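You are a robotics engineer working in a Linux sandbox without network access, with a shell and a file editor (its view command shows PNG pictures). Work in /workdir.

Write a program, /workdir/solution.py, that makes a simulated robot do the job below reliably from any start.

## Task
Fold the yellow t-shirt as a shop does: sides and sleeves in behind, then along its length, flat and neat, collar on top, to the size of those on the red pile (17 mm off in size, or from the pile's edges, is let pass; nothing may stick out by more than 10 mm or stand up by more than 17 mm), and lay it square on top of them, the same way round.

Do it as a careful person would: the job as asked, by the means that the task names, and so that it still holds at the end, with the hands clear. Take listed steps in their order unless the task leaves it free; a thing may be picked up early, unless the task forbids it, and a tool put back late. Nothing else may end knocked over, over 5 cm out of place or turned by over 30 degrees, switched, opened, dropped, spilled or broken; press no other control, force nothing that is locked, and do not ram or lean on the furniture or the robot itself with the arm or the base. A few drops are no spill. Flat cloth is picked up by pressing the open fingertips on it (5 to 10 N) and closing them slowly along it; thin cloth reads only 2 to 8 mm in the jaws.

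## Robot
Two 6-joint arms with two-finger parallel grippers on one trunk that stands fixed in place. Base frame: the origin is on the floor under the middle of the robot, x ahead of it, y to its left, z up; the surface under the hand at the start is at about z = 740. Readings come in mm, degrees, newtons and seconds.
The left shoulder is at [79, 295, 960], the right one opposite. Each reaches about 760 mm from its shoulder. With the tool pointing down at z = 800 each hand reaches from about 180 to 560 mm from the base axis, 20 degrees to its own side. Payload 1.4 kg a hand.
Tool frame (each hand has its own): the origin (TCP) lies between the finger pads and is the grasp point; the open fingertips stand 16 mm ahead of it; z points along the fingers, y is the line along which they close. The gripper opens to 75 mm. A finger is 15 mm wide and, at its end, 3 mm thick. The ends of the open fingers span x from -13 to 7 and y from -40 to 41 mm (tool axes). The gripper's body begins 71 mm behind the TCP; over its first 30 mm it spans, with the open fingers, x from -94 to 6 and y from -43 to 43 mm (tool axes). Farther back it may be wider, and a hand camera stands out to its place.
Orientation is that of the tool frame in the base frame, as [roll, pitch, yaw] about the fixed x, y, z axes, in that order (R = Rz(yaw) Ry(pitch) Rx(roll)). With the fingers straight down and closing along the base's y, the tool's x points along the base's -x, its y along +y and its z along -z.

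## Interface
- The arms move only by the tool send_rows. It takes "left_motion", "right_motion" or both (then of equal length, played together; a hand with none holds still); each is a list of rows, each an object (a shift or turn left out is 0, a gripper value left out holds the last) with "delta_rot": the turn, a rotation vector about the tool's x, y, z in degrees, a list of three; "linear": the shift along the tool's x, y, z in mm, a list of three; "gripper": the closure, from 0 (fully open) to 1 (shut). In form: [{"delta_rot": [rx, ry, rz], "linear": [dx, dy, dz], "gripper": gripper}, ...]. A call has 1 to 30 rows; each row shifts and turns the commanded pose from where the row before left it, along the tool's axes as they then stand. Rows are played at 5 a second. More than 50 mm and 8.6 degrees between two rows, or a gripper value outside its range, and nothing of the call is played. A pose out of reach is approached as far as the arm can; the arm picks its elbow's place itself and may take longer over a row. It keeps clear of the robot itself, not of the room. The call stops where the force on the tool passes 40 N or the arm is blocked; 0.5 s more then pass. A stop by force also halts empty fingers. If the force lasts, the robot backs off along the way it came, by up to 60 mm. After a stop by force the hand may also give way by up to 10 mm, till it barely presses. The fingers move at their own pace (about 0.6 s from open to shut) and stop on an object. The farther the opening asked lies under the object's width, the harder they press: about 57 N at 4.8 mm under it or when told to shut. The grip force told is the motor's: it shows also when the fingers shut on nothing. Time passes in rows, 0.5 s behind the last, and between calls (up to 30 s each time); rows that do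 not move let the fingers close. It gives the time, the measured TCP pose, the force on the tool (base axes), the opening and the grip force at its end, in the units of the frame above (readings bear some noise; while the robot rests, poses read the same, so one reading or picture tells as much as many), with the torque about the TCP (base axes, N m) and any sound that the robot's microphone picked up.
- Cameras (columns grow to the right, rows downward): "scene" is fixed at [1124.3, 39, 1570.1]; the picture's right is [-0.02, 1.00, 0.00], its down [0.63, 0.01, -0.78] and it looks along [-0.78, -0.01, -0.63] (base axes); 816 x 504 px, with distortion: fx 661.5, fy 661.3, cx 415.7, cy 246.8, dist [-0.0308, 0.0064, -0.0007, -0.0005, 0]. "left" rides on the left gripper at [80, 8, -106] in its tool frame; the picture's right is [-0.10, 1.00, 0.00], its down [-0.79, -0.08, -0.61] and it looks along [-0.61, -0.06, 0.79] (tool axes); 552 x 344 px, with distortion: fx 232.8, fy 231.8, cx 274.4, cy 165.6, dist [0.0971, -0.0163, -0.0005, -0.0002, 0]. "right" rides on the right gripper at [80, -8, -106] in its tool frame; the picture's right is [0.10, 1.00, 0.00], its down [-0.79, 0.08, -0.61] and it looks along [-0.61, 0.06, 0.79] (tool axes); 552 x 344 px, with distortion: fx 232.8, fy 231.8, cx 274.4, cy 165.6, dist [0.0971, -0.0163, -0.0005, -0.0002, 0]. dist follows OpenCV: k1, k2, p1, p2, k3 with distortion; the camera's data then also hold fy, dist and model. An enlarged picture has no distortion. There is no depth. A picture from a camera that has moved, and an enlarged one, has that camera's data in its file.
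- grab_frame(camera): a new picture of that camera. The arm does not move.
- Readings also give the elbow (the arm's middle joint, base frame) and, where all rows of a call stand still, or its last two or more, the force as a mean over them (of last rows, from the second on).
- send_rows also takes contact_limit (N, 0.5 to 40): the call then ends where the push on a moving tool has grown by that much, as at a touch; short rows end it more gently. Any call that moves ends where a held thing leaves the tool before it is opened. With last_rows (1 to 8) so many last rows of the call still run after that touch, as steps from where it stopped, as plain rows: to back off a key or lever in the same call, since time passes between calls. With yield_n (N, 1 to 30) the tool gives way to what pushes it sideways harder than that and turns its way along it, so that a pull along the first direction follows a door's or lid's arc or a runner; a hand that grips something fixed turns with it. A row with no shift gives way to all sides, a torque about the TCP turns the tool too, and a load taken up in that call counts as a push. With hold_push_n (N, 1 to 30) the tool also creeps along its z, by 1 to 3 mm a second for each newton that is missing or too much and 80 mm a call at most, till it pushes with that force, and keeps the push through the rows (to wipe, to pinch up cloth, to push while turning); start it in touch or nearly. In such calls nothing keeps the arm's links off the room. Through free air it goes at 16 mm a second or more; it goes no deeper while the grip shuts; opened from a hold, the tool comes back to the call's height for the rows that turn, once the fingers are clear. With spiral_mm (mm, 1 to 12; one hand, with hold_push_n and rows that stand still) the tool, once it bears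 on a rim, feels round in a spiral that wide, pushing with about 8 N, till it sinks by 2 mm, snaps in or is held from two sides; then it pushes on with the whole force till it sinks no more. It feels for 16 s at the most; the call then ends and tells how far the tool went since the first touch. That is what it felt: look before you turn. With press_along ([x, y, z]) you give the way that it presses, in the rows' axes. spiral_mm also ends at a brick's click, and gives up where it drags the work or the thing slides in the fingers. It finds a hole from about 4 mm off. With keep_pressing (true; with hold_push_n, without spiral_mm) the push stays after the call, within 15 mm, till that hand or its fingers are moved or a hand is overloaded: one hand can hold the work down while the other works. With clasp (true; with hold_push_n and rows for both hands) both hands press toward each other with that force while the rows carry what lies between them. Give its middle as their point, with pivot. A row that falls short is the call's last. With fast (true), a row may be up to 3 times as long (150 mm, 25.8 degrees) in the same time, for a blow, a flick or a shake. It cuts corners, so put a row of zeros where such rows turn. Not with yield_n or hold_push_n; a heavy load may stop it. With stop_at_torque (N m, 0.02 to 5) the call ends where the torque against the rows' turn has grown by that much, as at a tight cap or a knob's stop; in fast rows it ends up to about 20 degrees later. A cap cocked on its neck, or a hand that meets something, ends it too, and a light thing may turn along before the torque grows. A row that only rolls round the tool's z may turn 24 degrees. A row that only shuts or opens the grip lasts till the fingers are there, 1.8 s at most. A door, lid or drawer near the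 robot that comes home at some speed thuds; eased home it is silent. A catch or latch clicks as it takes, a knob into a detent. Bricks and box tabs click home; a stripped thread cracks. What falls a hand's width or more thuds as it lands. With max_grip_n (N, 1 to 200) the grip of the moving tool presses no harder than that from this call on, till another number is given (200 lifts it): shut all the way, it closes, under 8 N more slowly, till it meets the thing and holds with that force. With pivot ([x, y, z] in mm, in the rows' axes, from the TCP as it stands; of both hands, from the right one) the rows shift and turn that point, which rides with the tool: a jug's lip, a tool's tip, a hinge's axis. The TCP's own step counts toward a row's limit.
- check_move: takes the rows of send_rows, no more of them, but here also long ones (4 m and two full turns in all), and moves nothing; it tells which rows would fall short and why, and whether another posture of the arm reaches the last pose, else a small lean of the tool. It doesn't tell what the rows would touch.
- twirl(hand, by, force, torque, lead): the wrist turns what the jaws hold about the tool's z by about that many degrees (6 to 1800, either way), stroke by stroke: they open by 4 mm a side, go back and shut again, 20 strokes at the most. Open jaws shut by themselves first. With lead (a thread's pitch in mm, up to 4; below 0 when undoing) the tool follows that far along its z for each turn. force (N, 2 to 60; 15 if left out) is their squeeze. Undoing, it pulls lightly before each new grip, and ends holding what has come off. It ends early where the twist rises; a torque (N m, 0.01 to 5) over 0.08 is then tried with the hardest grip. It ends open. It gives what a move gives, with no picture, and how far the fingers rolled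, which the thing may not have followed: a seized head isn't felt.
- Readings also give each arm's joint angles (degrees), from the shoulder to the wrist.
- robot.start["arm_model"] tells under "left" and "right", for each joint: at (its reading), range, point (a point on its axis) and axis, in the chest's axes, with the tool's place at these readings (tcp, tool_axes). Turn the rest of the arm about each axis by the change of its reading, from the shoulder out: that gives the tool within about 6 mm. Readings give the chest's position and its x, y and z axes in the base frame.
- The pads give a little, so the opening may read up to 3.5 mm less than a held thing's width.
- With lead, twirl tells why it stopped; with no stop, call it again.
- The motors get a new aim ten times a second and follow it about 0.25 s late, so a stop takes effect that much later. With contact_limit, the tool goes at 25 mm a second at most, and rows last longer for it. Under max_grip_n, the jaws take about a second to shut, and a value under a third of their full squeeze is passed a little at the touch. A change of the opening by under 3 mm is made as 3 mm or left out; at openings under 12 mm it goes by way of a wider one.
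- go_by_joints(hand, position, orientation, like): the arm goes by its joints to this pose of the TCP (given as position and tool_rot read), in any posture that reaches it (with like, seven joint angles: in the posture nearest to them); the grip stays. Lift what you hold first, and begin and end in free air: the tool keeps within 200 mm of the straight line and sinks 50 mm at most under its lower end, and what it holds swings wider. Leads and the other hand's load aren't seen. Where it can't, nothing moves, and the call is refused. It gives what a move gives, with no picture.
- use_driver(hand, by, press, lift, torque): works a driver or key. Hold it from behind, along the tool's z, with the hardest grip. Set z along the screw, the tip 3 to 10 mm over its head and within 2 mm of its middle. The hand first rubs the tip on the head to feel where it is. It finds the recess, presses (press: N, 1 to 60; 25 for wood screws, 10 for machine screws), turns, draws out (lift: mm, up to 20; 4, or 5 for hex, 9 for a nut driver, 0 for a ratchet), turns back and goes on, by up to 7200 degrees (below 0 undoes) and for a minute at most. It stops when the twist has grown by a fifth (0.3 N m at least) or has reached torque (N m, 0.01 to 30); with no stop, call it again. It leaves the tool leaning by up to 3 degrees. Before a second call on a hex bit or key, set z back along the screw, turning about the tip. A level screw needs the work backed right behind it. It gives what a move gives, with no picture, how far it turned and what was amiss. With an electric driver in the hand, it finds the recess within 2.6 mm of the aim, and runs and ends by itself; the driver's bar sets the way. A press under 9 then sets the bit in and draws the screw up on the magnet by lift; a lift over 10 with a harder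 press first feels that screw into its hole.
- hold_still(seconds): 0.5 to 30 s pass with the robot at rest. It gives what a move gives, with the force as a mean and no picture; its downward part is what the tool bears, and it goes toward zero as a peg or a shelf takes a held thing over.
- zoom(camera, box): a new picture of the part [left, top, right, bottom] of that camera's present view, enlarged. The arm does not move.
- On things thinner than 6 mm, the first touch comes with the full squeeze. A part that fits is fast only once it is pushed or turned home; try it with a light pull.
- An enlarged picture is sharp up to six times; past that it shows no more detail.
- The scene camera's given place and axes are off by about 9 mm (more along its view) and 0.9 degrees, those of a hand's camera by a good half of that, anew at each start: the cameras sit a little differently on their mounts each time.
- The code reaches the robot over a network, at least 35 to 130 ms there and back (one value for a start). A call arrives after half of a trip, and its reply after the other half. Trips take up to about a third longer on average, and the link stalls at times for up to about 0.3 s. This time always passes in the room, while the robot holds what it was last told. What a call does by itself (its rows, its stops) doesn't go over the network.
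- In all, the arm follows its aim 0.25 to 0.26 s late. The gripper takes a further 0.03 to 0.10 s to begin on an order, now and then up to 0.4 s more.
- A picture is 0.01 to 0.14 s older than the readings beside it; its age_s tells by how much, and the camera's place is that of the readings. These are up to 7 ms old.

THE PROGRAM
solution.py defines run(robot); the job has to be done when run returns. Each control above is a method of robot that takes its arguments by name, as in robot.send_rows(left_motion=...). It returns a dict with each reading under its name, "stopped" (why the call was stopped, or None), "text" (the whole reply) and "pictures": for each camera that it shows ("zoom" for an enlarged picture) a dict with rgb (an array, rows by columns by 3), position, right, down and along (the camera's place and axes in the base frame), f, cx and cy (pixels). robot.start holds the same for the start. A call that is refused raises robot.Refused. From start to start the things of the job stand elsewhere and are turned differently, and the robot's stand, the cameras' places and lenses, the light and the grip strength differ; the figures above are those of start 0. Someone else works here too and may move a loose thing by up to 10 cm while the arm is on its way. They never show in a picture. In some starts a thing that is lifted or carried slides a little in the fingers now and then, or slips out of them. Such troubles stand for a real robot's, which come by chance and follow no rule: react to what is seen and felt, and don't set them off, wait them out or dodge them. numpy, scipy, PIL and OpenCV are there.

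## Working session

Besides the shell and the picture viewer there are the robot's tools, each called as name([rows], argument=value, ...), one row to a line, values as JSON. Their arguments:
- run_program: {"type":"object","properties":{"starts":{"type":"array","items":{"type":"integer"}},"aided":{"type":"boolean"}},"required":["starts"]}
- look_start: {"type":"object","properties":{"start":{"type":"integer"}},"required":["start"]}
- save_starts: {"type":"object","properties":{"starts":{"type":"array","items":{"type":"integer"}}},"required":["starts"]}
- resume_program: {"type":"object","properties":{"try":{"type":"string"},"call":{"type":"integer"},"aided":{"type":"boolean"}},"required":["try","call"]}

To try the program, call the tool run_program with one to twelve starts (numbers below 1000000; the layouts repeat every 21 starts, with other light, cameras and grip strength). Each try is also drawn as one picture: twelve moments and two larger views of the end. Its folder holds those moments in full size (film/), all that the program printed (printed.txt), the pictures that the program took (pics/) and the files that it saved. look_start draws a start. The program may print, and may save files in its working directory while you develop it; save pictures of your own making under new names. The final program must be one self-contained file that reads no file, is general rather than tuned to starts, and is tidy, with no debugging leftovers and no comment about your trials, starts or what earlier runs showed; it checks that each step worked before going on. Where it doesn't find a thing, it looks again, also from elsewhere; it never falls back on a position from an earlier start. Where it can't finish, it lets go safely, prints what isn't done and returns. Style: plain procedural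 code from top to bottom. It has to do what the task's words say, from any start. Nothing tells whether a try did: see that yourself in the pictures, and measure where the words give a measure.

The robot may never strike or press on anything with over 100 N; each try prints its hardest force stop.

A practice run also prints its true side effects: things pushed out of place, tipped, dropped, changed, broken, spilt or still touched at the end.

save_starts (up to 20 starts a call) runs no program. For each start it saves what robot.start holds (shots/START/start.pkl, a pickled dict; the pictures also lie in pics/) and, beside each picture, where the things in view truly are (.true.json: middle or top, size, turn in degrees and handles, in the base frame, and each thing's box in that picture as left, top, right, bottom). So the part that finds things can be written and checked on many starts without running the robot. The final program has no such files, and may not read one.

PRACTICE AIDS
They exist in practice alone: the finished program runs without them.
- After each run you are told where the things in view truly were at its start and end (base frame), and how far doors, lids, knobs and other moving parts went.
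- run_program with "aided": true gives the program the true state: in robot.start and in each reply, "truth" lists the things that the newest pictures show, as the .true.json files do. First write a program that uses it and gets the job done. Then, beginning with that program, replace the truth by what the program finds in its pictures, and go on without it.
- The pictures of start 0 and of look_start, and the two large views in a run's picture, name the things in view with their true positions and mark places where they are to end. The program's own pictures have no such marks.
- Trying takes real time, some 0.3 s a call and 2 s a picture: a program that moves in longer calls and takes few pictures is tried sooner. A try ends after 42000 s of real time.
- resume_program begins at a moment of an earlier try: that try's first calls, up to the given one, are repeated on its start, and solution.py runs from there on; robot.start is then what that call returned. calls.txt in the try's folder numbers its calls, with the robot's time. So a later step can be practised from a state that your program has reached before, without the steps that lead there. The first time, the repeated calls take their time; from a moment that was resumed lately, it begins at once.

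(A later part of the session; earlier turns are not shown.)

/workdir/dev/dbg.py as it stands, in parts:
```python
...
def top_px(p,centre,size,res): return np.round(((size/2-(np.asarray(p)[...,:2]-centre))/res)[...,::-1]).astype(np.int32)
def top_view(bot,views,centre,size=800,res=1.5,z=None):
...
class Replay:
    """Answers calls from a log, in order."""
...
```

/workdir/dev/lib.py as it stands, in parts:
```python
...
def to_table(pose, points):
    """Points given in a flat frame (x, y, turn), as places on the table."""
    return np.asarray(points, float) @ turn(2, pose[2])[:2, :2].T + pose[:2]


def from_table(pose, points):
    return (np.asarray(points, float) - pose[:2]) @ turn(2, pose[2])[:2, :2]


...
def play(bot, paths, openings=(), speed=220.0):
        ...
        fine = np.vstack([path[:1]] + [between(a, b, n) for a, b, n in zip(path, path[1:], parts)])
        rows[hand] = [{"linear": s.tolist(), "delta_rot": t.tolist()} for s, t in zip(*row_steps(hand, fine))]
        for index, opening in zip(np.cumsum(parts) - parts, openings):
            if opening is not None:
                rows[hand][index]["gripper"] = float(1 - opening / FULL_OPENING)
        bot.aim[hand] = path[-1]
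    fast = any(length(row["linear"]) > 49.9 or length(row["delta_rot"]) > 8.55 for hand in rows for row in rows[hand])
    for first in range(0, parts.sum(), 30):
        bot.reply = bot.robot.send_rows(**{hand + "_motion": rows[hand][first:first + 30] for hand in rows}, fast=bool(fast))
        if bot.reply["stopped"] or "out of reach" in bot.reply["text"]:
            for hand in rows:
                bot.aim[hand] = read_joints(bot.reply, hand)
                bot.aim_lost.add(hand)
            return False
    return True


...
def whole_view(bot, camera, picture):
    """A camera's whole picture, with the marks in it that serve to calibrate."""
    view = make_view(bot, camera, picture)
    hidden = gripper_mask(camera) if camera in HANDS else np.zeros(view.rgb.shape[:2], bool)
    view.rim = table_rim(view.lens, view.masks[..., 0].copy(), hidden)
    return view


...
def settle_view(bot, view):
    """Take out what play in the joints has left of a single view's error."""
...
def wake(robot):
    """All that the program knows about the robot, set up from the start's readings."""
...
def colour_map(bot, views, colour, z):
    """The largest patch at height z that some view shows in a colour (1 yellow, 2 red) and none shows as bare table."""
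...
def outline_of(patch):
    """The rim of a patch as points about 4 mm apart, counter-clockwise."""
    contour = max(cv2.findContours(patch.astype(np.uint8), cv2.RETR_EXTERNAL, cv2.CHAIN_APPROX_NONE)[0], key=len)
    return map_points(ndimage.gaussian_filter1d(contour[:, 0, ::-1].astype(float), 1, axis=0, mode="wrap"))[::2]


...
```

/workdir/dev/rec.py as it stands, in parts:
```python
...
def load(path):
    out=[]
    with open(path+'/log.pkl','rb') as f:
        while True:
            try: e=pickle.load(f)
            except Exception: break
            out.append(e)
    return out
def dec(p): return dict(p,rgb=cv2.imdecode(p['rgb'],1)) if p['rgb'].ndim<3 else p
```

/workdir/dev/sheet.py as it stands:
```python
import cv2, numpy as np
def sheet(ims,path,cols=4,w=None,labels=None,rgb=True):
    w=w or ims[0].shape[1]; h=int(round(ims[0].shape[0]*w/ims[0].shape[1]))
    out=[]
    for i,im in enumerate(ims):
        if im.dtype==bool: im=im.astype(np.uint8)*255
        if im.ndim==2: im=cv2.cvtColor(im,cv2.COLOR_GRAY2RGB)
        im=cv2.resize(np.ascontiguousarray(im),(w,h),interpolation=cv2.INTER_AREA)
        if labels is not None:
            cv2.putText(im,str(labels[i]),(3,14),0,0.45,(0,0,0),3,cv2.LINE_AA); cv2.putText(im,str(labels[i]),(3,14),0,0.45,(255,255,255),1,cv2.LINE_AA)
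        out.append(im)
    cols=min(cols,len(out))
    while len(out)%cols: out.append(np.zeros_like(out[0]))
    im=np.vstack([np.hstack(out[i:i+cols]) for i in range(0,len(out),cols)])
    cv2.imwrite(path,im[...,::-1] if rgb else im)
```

View /workdir/view/a.png

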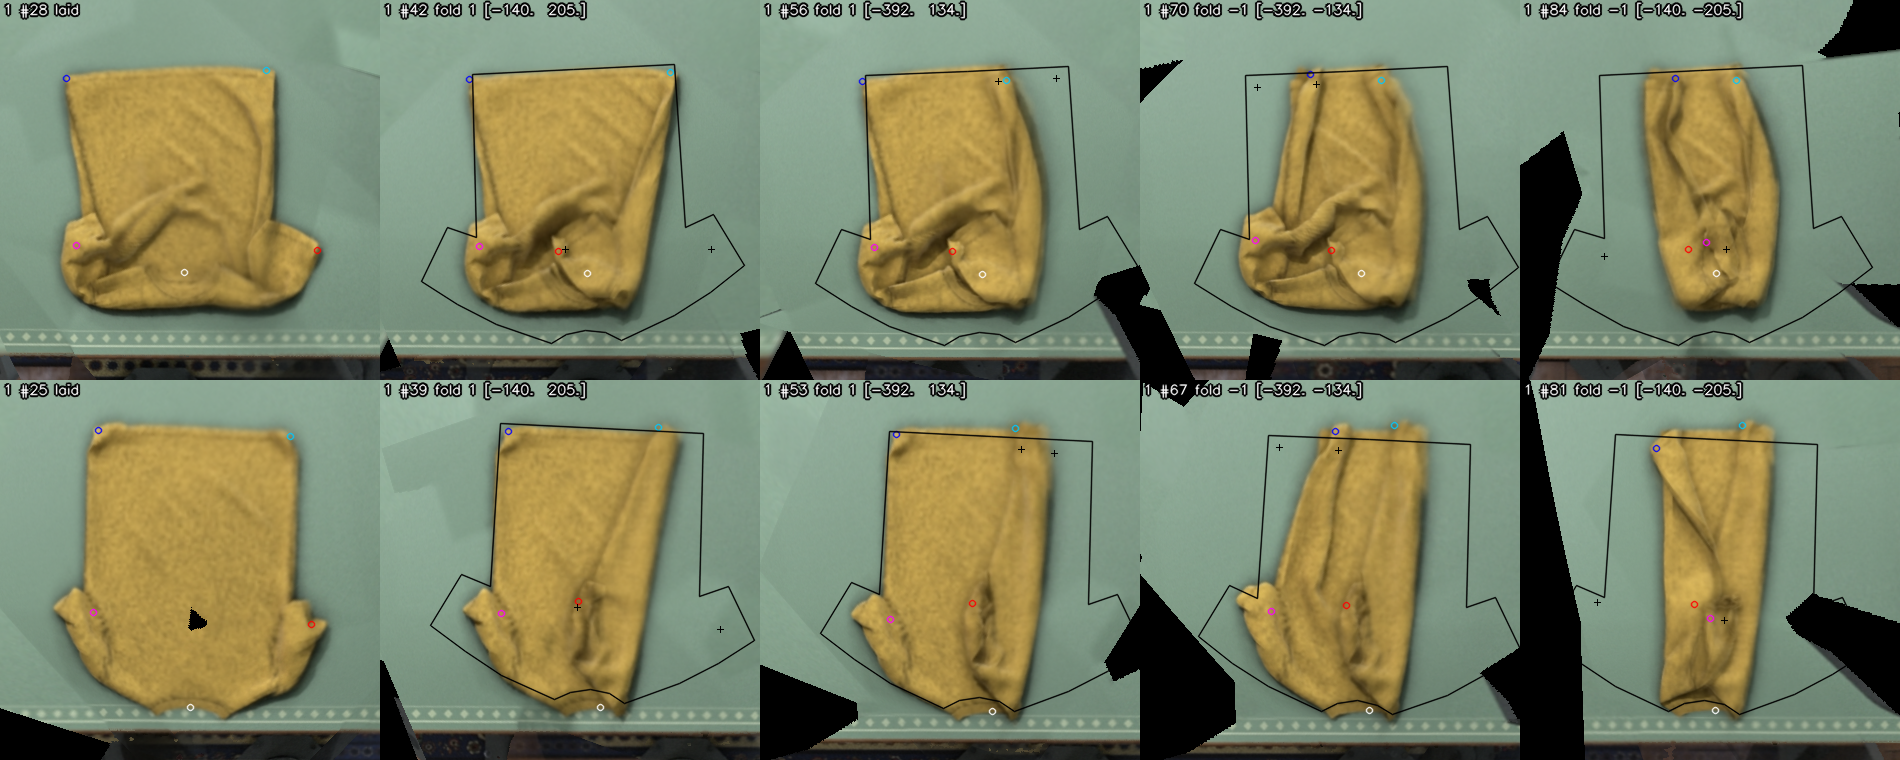

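```bash
cd /workdir; ls runs | tail -3; dev/py dev/show.py 009 k=1: cols=3 res=0.85 size=520; grep '^  #' runs/009_start1/printed.txt | cut -c1-45 | tr '\n' ';' | sed 's/send_rows//g; s/L \[[0-9., -]*//g'
```

```text
007_start9
008_start1
009_start1
  #1 go_by_joints t=134.6 real=2/2 ;  #2 go_by_joints t=135.4 real=1/3 ;  #3  t=138.4 real=5/9 ;  #7  t=142.8 real=7/19 ;  #10  t=146.0 real=5/27 ;  #11  t=149.3 real=46/72 ;  #14  t=155.5 real=87/165 ;  #18  t=157.5 real=20/195 ;  #19  t=160.8 real=6/201 ;  #23  t=165.1 real=8/213 ;  #26  t=168.6 real=9/224 ;  #27  t=176.4 real=174/399 ;  #29  t=178.9 real=82/484 ;  #32  t=180.8 real=57/551 ;  #33  t=184.0 real=8/559 ;  #37  t=188.3 real=13/576 ;  #40  t=191.0 real=8/586 ;  #41  t=194.0 real=60/646 ;  #43  t=196.7 real=36/685 ;  #46  t=198.8 real=22/712 ;  #47  t=201.9 real=7/719 ;  #51  t=205.4 real=6/730 ;  #54  t=208.0 real=6/738 ;  #55  t=211.0 real=41/779 ;  #57  t=213.5 real=57/840 ;  #60  t=215.4 real=21/868 ;  #61  t=217.7 real=4/872 ;  #65  t=221.3 real=7/882 ;  #68  t=224.0 real=5/889 ;  #69  t=226.6 real=31/920 ;  #71  t=229.1 real=48/970 ;  #74  t=231.1 real=34/1011 ;  #75  t=233.3 real=5/1016 ;  #79  t=235.2 real=3/1023 ;
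```

View /workdir/view/a.png

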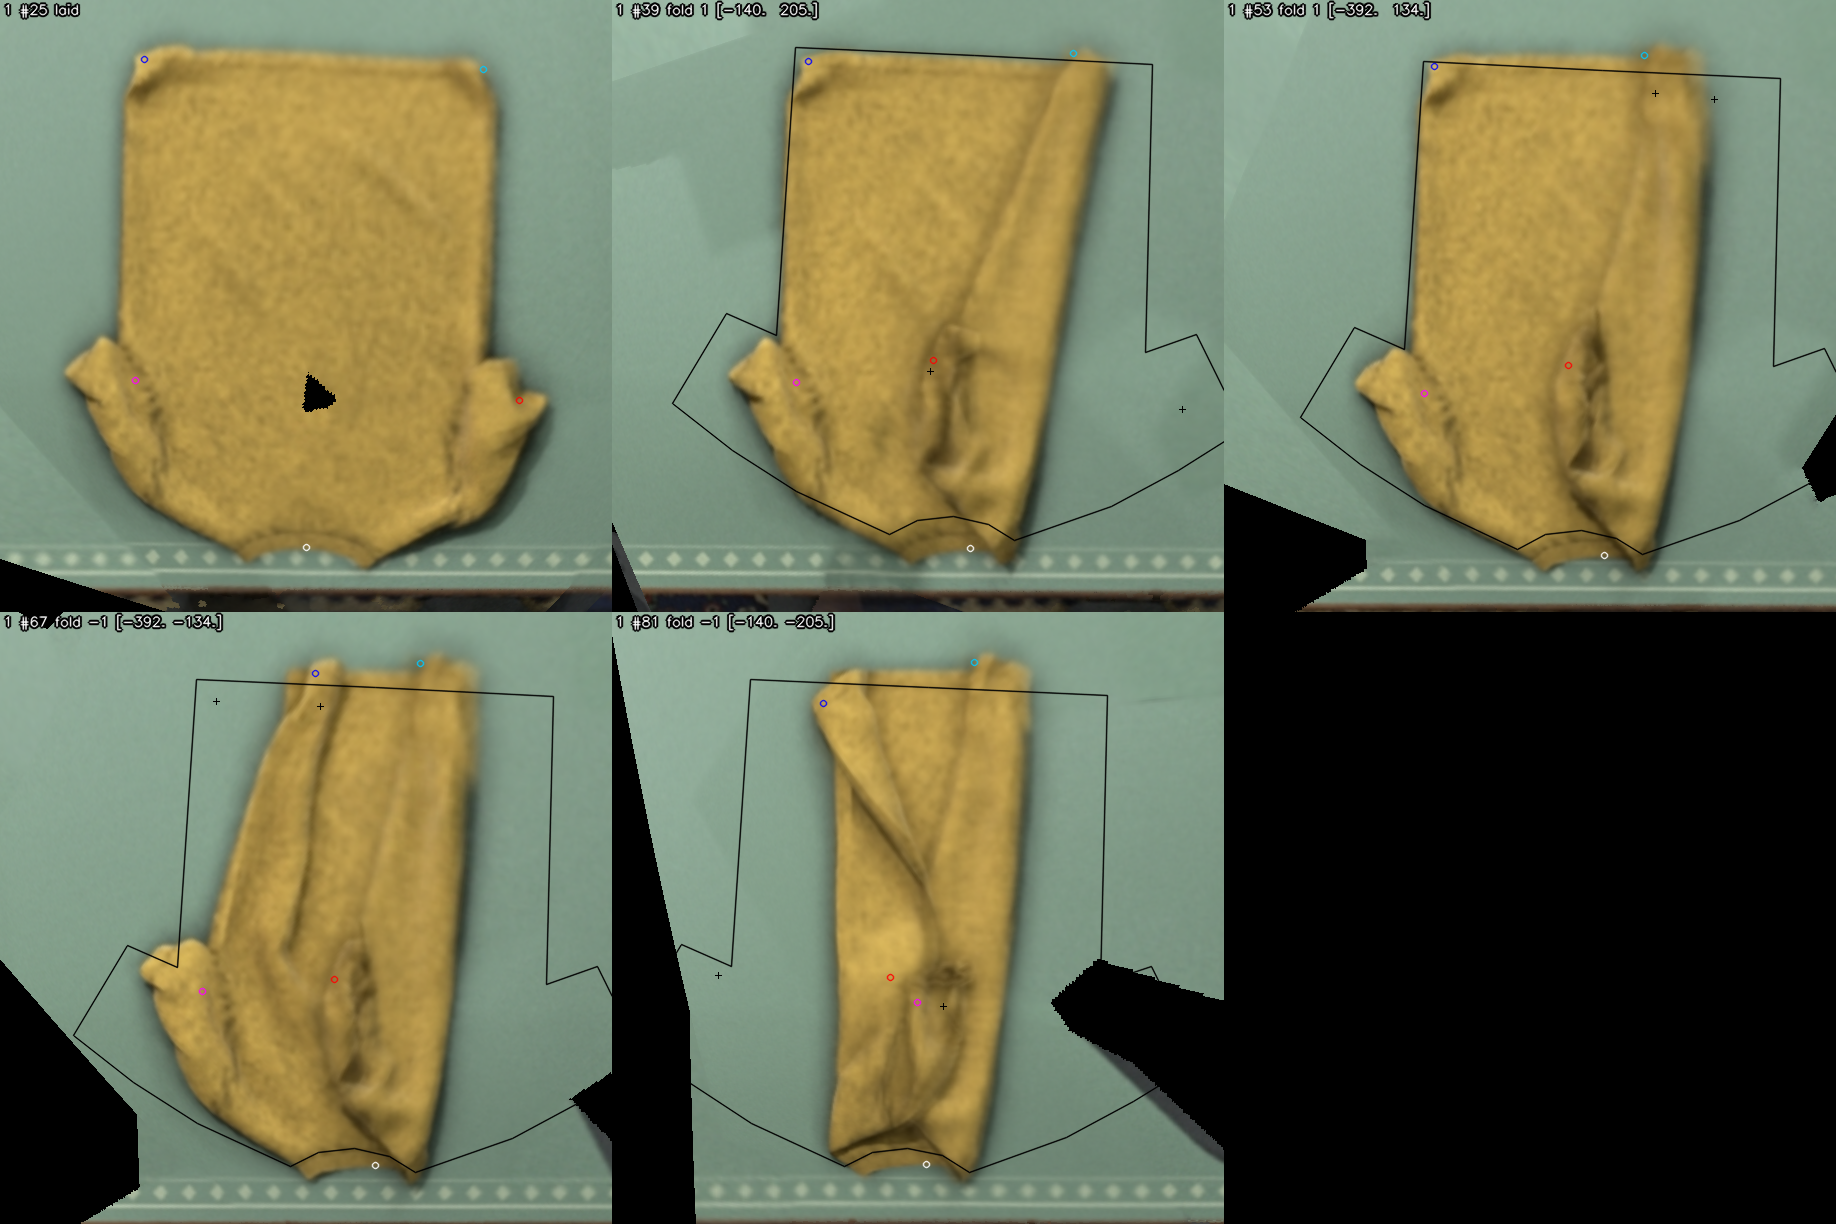

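```bash
cd /workdir/dev; cat > t_lay.py <<'EOF'
from dbg import *
import glob,json,pickle,re
lay={}
for r in sorted(glob.glob('/workdir/runs/007_*')):
    s=int(r.split('start')[1]); k=[e[2] for e in load(r) if e[1]=='note:look'][0]
    lay[s]=dict(table=k['bot']['table'],est=k['bot']['pile'])
T={0:[45,945,957,-157,765],3:[-45,1038,1372,-256,362],11:[45,996,1011,-209,712],13:[-45,1039,1265,-258,467],14:[45,1091,1200,-306,515],16:[45,1040,1205,-256,513],17:[45,1045,1158,-256,567],19:[-45,1040,1279,-257,463],20:[0,1092,1013,-306,716]}
for s,t in T.items(): lay[s]=dict(table=np.array(t,float),est=None)
for s in sorted(lay):
    th={}
    for f in glob.glob(f'/workdir/shots/{s}/**/*.true.json',recursive=True):
        d=json.load(open(f)); d=d if isinstance(d,list) else d.get('things',d)
        for t in d: th[t['name'],tuple(t.get('centre',t.get('middle',[0]))) ]=t
    red=sorted([t for t in th.values() if 'red' in t['name']],key=lambda t:-t.get('centre',t.get('middle'))[2]); y=[t for t in th.values() if 'yellow' in t['name']]
    lay[s]['red']=red; lay[s]['yellow']=y[0]['centre'] if y else None
    print(s,lay[s]['table'],red[:1],lay[s]['yellow'],lay[s]['est'] and (lay[s]['est'].pose,lay[s]['est'].size))
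pickle.dump(lay,open('/workdir/dev/layouts.pkl','wb'))
EOF
./py t_lay.py | cut -c1-330
```

```text
0 [  45.  945.  957. -157.  765.] [{'name': 'folded red t-shirt', 'centre': [627.0, -184.0, 771.0], 'size': [189.0, 229.0, 21.0], 'yaw': -46.0, 'tilt': 0, 'foot_top_z': [761.0, 782.0], 'box': [26, 185, 144, 261]}] [426.0, 78.0, 773.0] None
1 [  -0.2  989.  1166.1 -205.1  560.3] [{'name': 'folded red t-shirt', 'centre': [493.0, -376.0, 771.0], 'size': [189.0, 229.0, 21.0], 'yaw': -109.0, 'tilt': 0, 'foot_top_z': [761.0, 782.0], 'box': [-29, 139, 113, 238]}] [508.0, -76.0, 773.0] (array([ 487.5, -373.1,   70.9]), array([185.6, 218.6]))
2 [  -0.1  987.8 1310.2 -206.9  413.8] [{'name': 'folded red t-shirt', 'centre': [426.0, -261.0, 771.0], 'size': [189.0, 229.0, 21.0], 'yaw': -92.0, 'tilt': 0, 'foot_top_z': [761.0, 782.0], 'box': [-29, 88, 76, 204]}] [394.0, 143.0, 772.0] (array([ 422.6, -260.2,   88.2]), array([184.2, 222.6]))
3 [ -45. 1038. 1372. -256.  362.] [{'name': 'folded red t-shirt', 'centre': [268.0, -499.0, 771.0], 'size': [189.0, 229.0, 21.0], 'yaw': -131.0, 'tilt': 0, 'foot_top_z': [761.0, 782.0]}] [465.0, -296.0, 772.0] None
4 [  -0.2 1040.6 1267.9 -255.3  461. ] [{'name': 'folded red t-shirt', 'centre': [441.0, -298.0, 771.0], 'size': [189.0, 229.0, 21.0], 'yaw': -76.0, 'tilt': 0, 'foot_top_z': [761.0, 782.0], 'box': [-29, 90, 95, 211]}] [561.0, 57.0, 773.0] (array([ 436.8, -296.3,   14.6]), array([220.5, 184.6]))
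5 [   0.3  989.1 1014.3 -206.1  714.5] [{'name': 'folded red t-shirt', 'centre': [522.0, -508.0, 771.0], 'size': [189.0, 229.0, 21.0], 'yaw': -80.0, 'tilt': 0, 'foot_top_z': [761.0, 782.0], 'box': [-29, 152, 102, 235]}] [461.0, -253.0, 773.0] (array([ 520.9, -509.6,   12. ]), array([218.4, 182.3]))
6 [  -0.  1042.5 1266.9 -256.6  462.9] [{'name': 'folded red t-shirt', 'centre': [405.0, -262.0, 771.0], 'size': [189.0, 229.0, 21.0], 'yaw': -87.0, 'tilt': 0, 'foot_top_z': [761.0, 782.0], 'box': [-29, 93, 101, 209]}] [535.0, 56.0, 772.0] (array([ 398. , -261.4,    2.9]), array([225.2, 181.5]))
7 [  -0.2  987.9 1216.7 -205.7  512.5] [{'name': 'folded red t-shirt', 'centre': [459.0, -360.0, 771.0], 'size': [189.0, 229.0, 21.0], 'yaw': -92.0, 'tilt': 0, 'foot_top_z': [761.0, 782.0], 'box': [-29, 129, 80, 234]}] [507.0, 12.0, 772.0] (array([ 453. , -360.3,   89.1]), array([184.9, 221.8]))
8 [  -0.1 1035.1 1266.1 -255.4  462.3] [{'name': 'folded red t-shirt', 'centre': [506.0, -257.0, 771.0], 'size': [189.0, 229.0, 21.0], 'yaw': -71.0, 'tilt': 0, 'foot_top_z': [761.0, 782.0], 'box': [-29, 123, 106, 233]}] [484.0, 98.0, 772.0] (array([ 499.6, -255.9,   18.5]), array([219.5, 184.1]))
9 [  -0.1  988.1 1164.5 -205.4  561.1] [{'name': 'folded red t-shirt', 'centre': [436.0, -361.0, 771.0], 'size': [189.0, 229.0, 21.0], 'yaw': -67.0, 'tilt': 0, 'foot_top_z': [761.0, 782.0], 'box': [-28, 113, 137, 225]}] [505.0, -5.0, 773.0] (array([ 430.2, -360.9,   23.4]), array([220.9, 182.4]))
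10 [  -0.1  988.4 1212.  -206.3  512.2] [{'name': 'folded red t-shirt', 'centre': [399.0, -309.0, 771.0], 'size': [189.0, 229.0, 21.0], 'yaw': -76.0, 'tilt': 0, 'foot_top_z': [761.0, 782.0], 'box': [-29, 85, 108, 210]}] [513.0, -39.0, 772.0] (array([ 394.7, -308.7,   15.3]), array([220.4, 184.1]))
11 [  45.  996. 1011. -209.  712.] [] [414.0, 140.0, 773.0] None
12 [  -0.3  989.  1166.3 -207.   560.2] [{'name': 'folded red t-shirt', 'centre': [466.0, -403.0, 771.0], 'size': [189.0, 229.0, 21.0], 'yaw': -81.0, 'tilt': 0, 'foot_top_z': [761.0, 782.0], 'box': [-29, 137, 96, 238]}] [482.0, -128.0, 772.0] (array([ 457.4, -401.9,    9.5]), array([222.6, 185.4]))
13 [ -45. 1039. 1265. -258.  467.] [{'name': 'folded red t-shirt', 'centre': [116.0, -514.0, 771.0], 'size': [189.0, 229.0, 21.0], 'yaw': -146.0, 'tilt': 0, 'foot_top_z': [761.0, 782.0]}] [377.0, -372.0, 773.0] None
14 [  45. 1091. 1200. -306.  515.] [{'name': 'folded red t-shirt', 'centre': [614.0, 161.0, 771.0], 'size': [189.0, 229.0, 21.0], 'yaw': -40.0, 'tilt': 0, 'foot_top_z': [761.0, 782.0], 'box': [209, 207, 283, 281]}] [329.0, 418.0, 772.0] None
15 [  -0.2 1040.5 1317.  -256.6  410.8] [{'name': 'folded red t-shirt', 'centre': [548.0, -281.0, 771.0], 'size': [189.0, 229.0, 21.0], 'yaw': -94.0, 'tilt': 0, 'foot_top_z': [761.0, 782.0], 'box': [-24, 162, 129, 243]}] [546.0, 124.0, 773.0] (array([ 541. , -278.2,   85.9]), array([183.8, 223.2]))
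16 [  45. 1040. 1205. -256.  513.] [{'name': 'folded red t-shirt', 'centre': [543.0, 71.0, 771.0], 'size': [189.0, 229.0, 21.0], 'yaw': -56.0, 'tilt': 0, 'foot_top_z': [761.0, 782.0], 'box': [83, 158, 183, 231]}] [333.0, 381.0, 772.0] None
17 [  45. 1045. 1158. -256.  567.] [{'name': 'folded red t-shirt', 'centre': [646.0, 93.0, 771.0], 'size': [189.0, 229.0, 21.0], 'yaw': -30.0, 'tilt': 0, 'foot_top_z': [761.0, 782.0], 'box': [211, 245, 237, 291]}] [367.0, 345.0, 773.0] None
18 [  -0.4 1041.1 1064.  -257.4  660.8] [{'name': 'folded red t-shirt', 'centre': [469.0, -453.0, 771.0], 'size': [189.0, 229.0, 21.0], 'yaw': -58.0, 'tilt': 0, 'foot_top_z': [761.0, 782.0], 'box': [-19, 162, 134, 256]}] [433.0, -186.0, 772.0] (array([ 463.1, -453.4,   31.8]), array([218.4, 189.2]))
19 [ -45. 1040. 1279. -257.  463.] [{'name': 'folded red t-shirt', 'centre': [209.0, -594.0, 771.0], 'size': [189.0, 229.0, 21.0], 'yaw': -157.0, 'tilt': 0, 'foot_top_z': [761.0, 782.0]}] [371.0, -346.0, 773.0] None
20 [   0. 1092. 1013. -306.  716.] [{'name': 'folded red t-shirt', 'centre': [469.0, -533.0, 771.0], 'size': [189.0, 229.0, 21.0], 'yaw': -81.0, 'tilt': 0, 'foot_top_z': [761.0, 782.0], 'box': [-29, 140, 96, 231]}] [606.0, -170.0, 773.0] None
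```

```bash
cd /workdir/dev; cat > t_pile.py <<'EOF'
from dbg import *
import pickle
lay=pickle.load(open('layouts.pkl','rb'))
ims=[]
for s in (1,2,4,9,15,18):
    r=f'007_start{s}'; rp=Replay(r); bot=wake(rp); 
    L=load('/workdir/runs/'+r); k=[e[2] for e in L if e[1]=='note:look'][0]
    vars(bot).update({a:b for a,b in k['bot'].items() if a!='lenses'}); views=[]
    for n,name,kk,d in L:
        if 'left_position' in d: bot.reply=d
        if name=='grab_frame' and 5<n<56:
            c=kk['camera']; v=whole_view(bot,c,dec(d['pictures'][c])); 
            if n>32: 
                if c!='scene': settle_view(bot,v)
                views.append(v)
    t=lay[s]['red'][0]; c=np.array(t['centre'][:2]); pose=np.r_[c,t['yaw']+90]
    im=top_view(bot,views,c,330,0.8,bot.table_z+38).copy()
    cv2.polylines(im,[top_px(to_table(pose,np.array([[1,1],[1,-1],[-1,-1],[-1,1]])*[114.5,94.5]),c,330,0.8)],True,(0,0,255),1,cv2.LINE_AA)
    o=outline_of(colour_map(bot,views,2,bot.table_z+33)); cv2.polylines(im,[top_px(o,c,330,0.8)],True,(255,255,255),1,cv2.LINE_AA)
    ims.append(im)
    l=from_table(pose,o); print(s,[round(l[(np.abs(np.abs(l[:,1])-y)<5)&(l[:,0]>0),0].mean(),1) for y in (0,15,30,40,50,60,70,80,87)],l.min(0),l.max(0))
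sheet(ims,'/workdir/view/a.png',3)
EOF
./py t_pile.py | sed 's/np.float64//g'
```

```text
1 [(91.9), (94.0), (97.4), (100.4), (101.7), (94.8), (90.6), (87.2), (50.1)] [-115.7  -92.1] [103.5  94.3]
2 [(92.5), (94.5), (99.0), (103.4), (104.6), (98.7), (95.0), (91.3), (45.8)] [-114.6  -90.5] [106.1  93. ]
4 [(96.8), (98.2), (100.5), (103.0), (105.2), (99.7), (94.7), (91.4), (48.7)] [-114.4  -88.9] [107.1  96.3]
9 [(96.2), (97.0), (100.7), (103.3), (103.5), (98.4), (94.3), (90.8), (51.6)] [-116.1  -88.2] [105.4  93.5]
15 [(93.5), (95.0), (98.2), (101.1), (102.1), (95.5), (92.6), (89.8), (47.7)] [-119.   -89.5] [104.   94.2]
18 [(94.5), (95.2), (98.6), (102.1), (102.6), (96.6), (93.1), (89.1), (45.0)] [-114.4  -91.6] [104.7  96.1]
```

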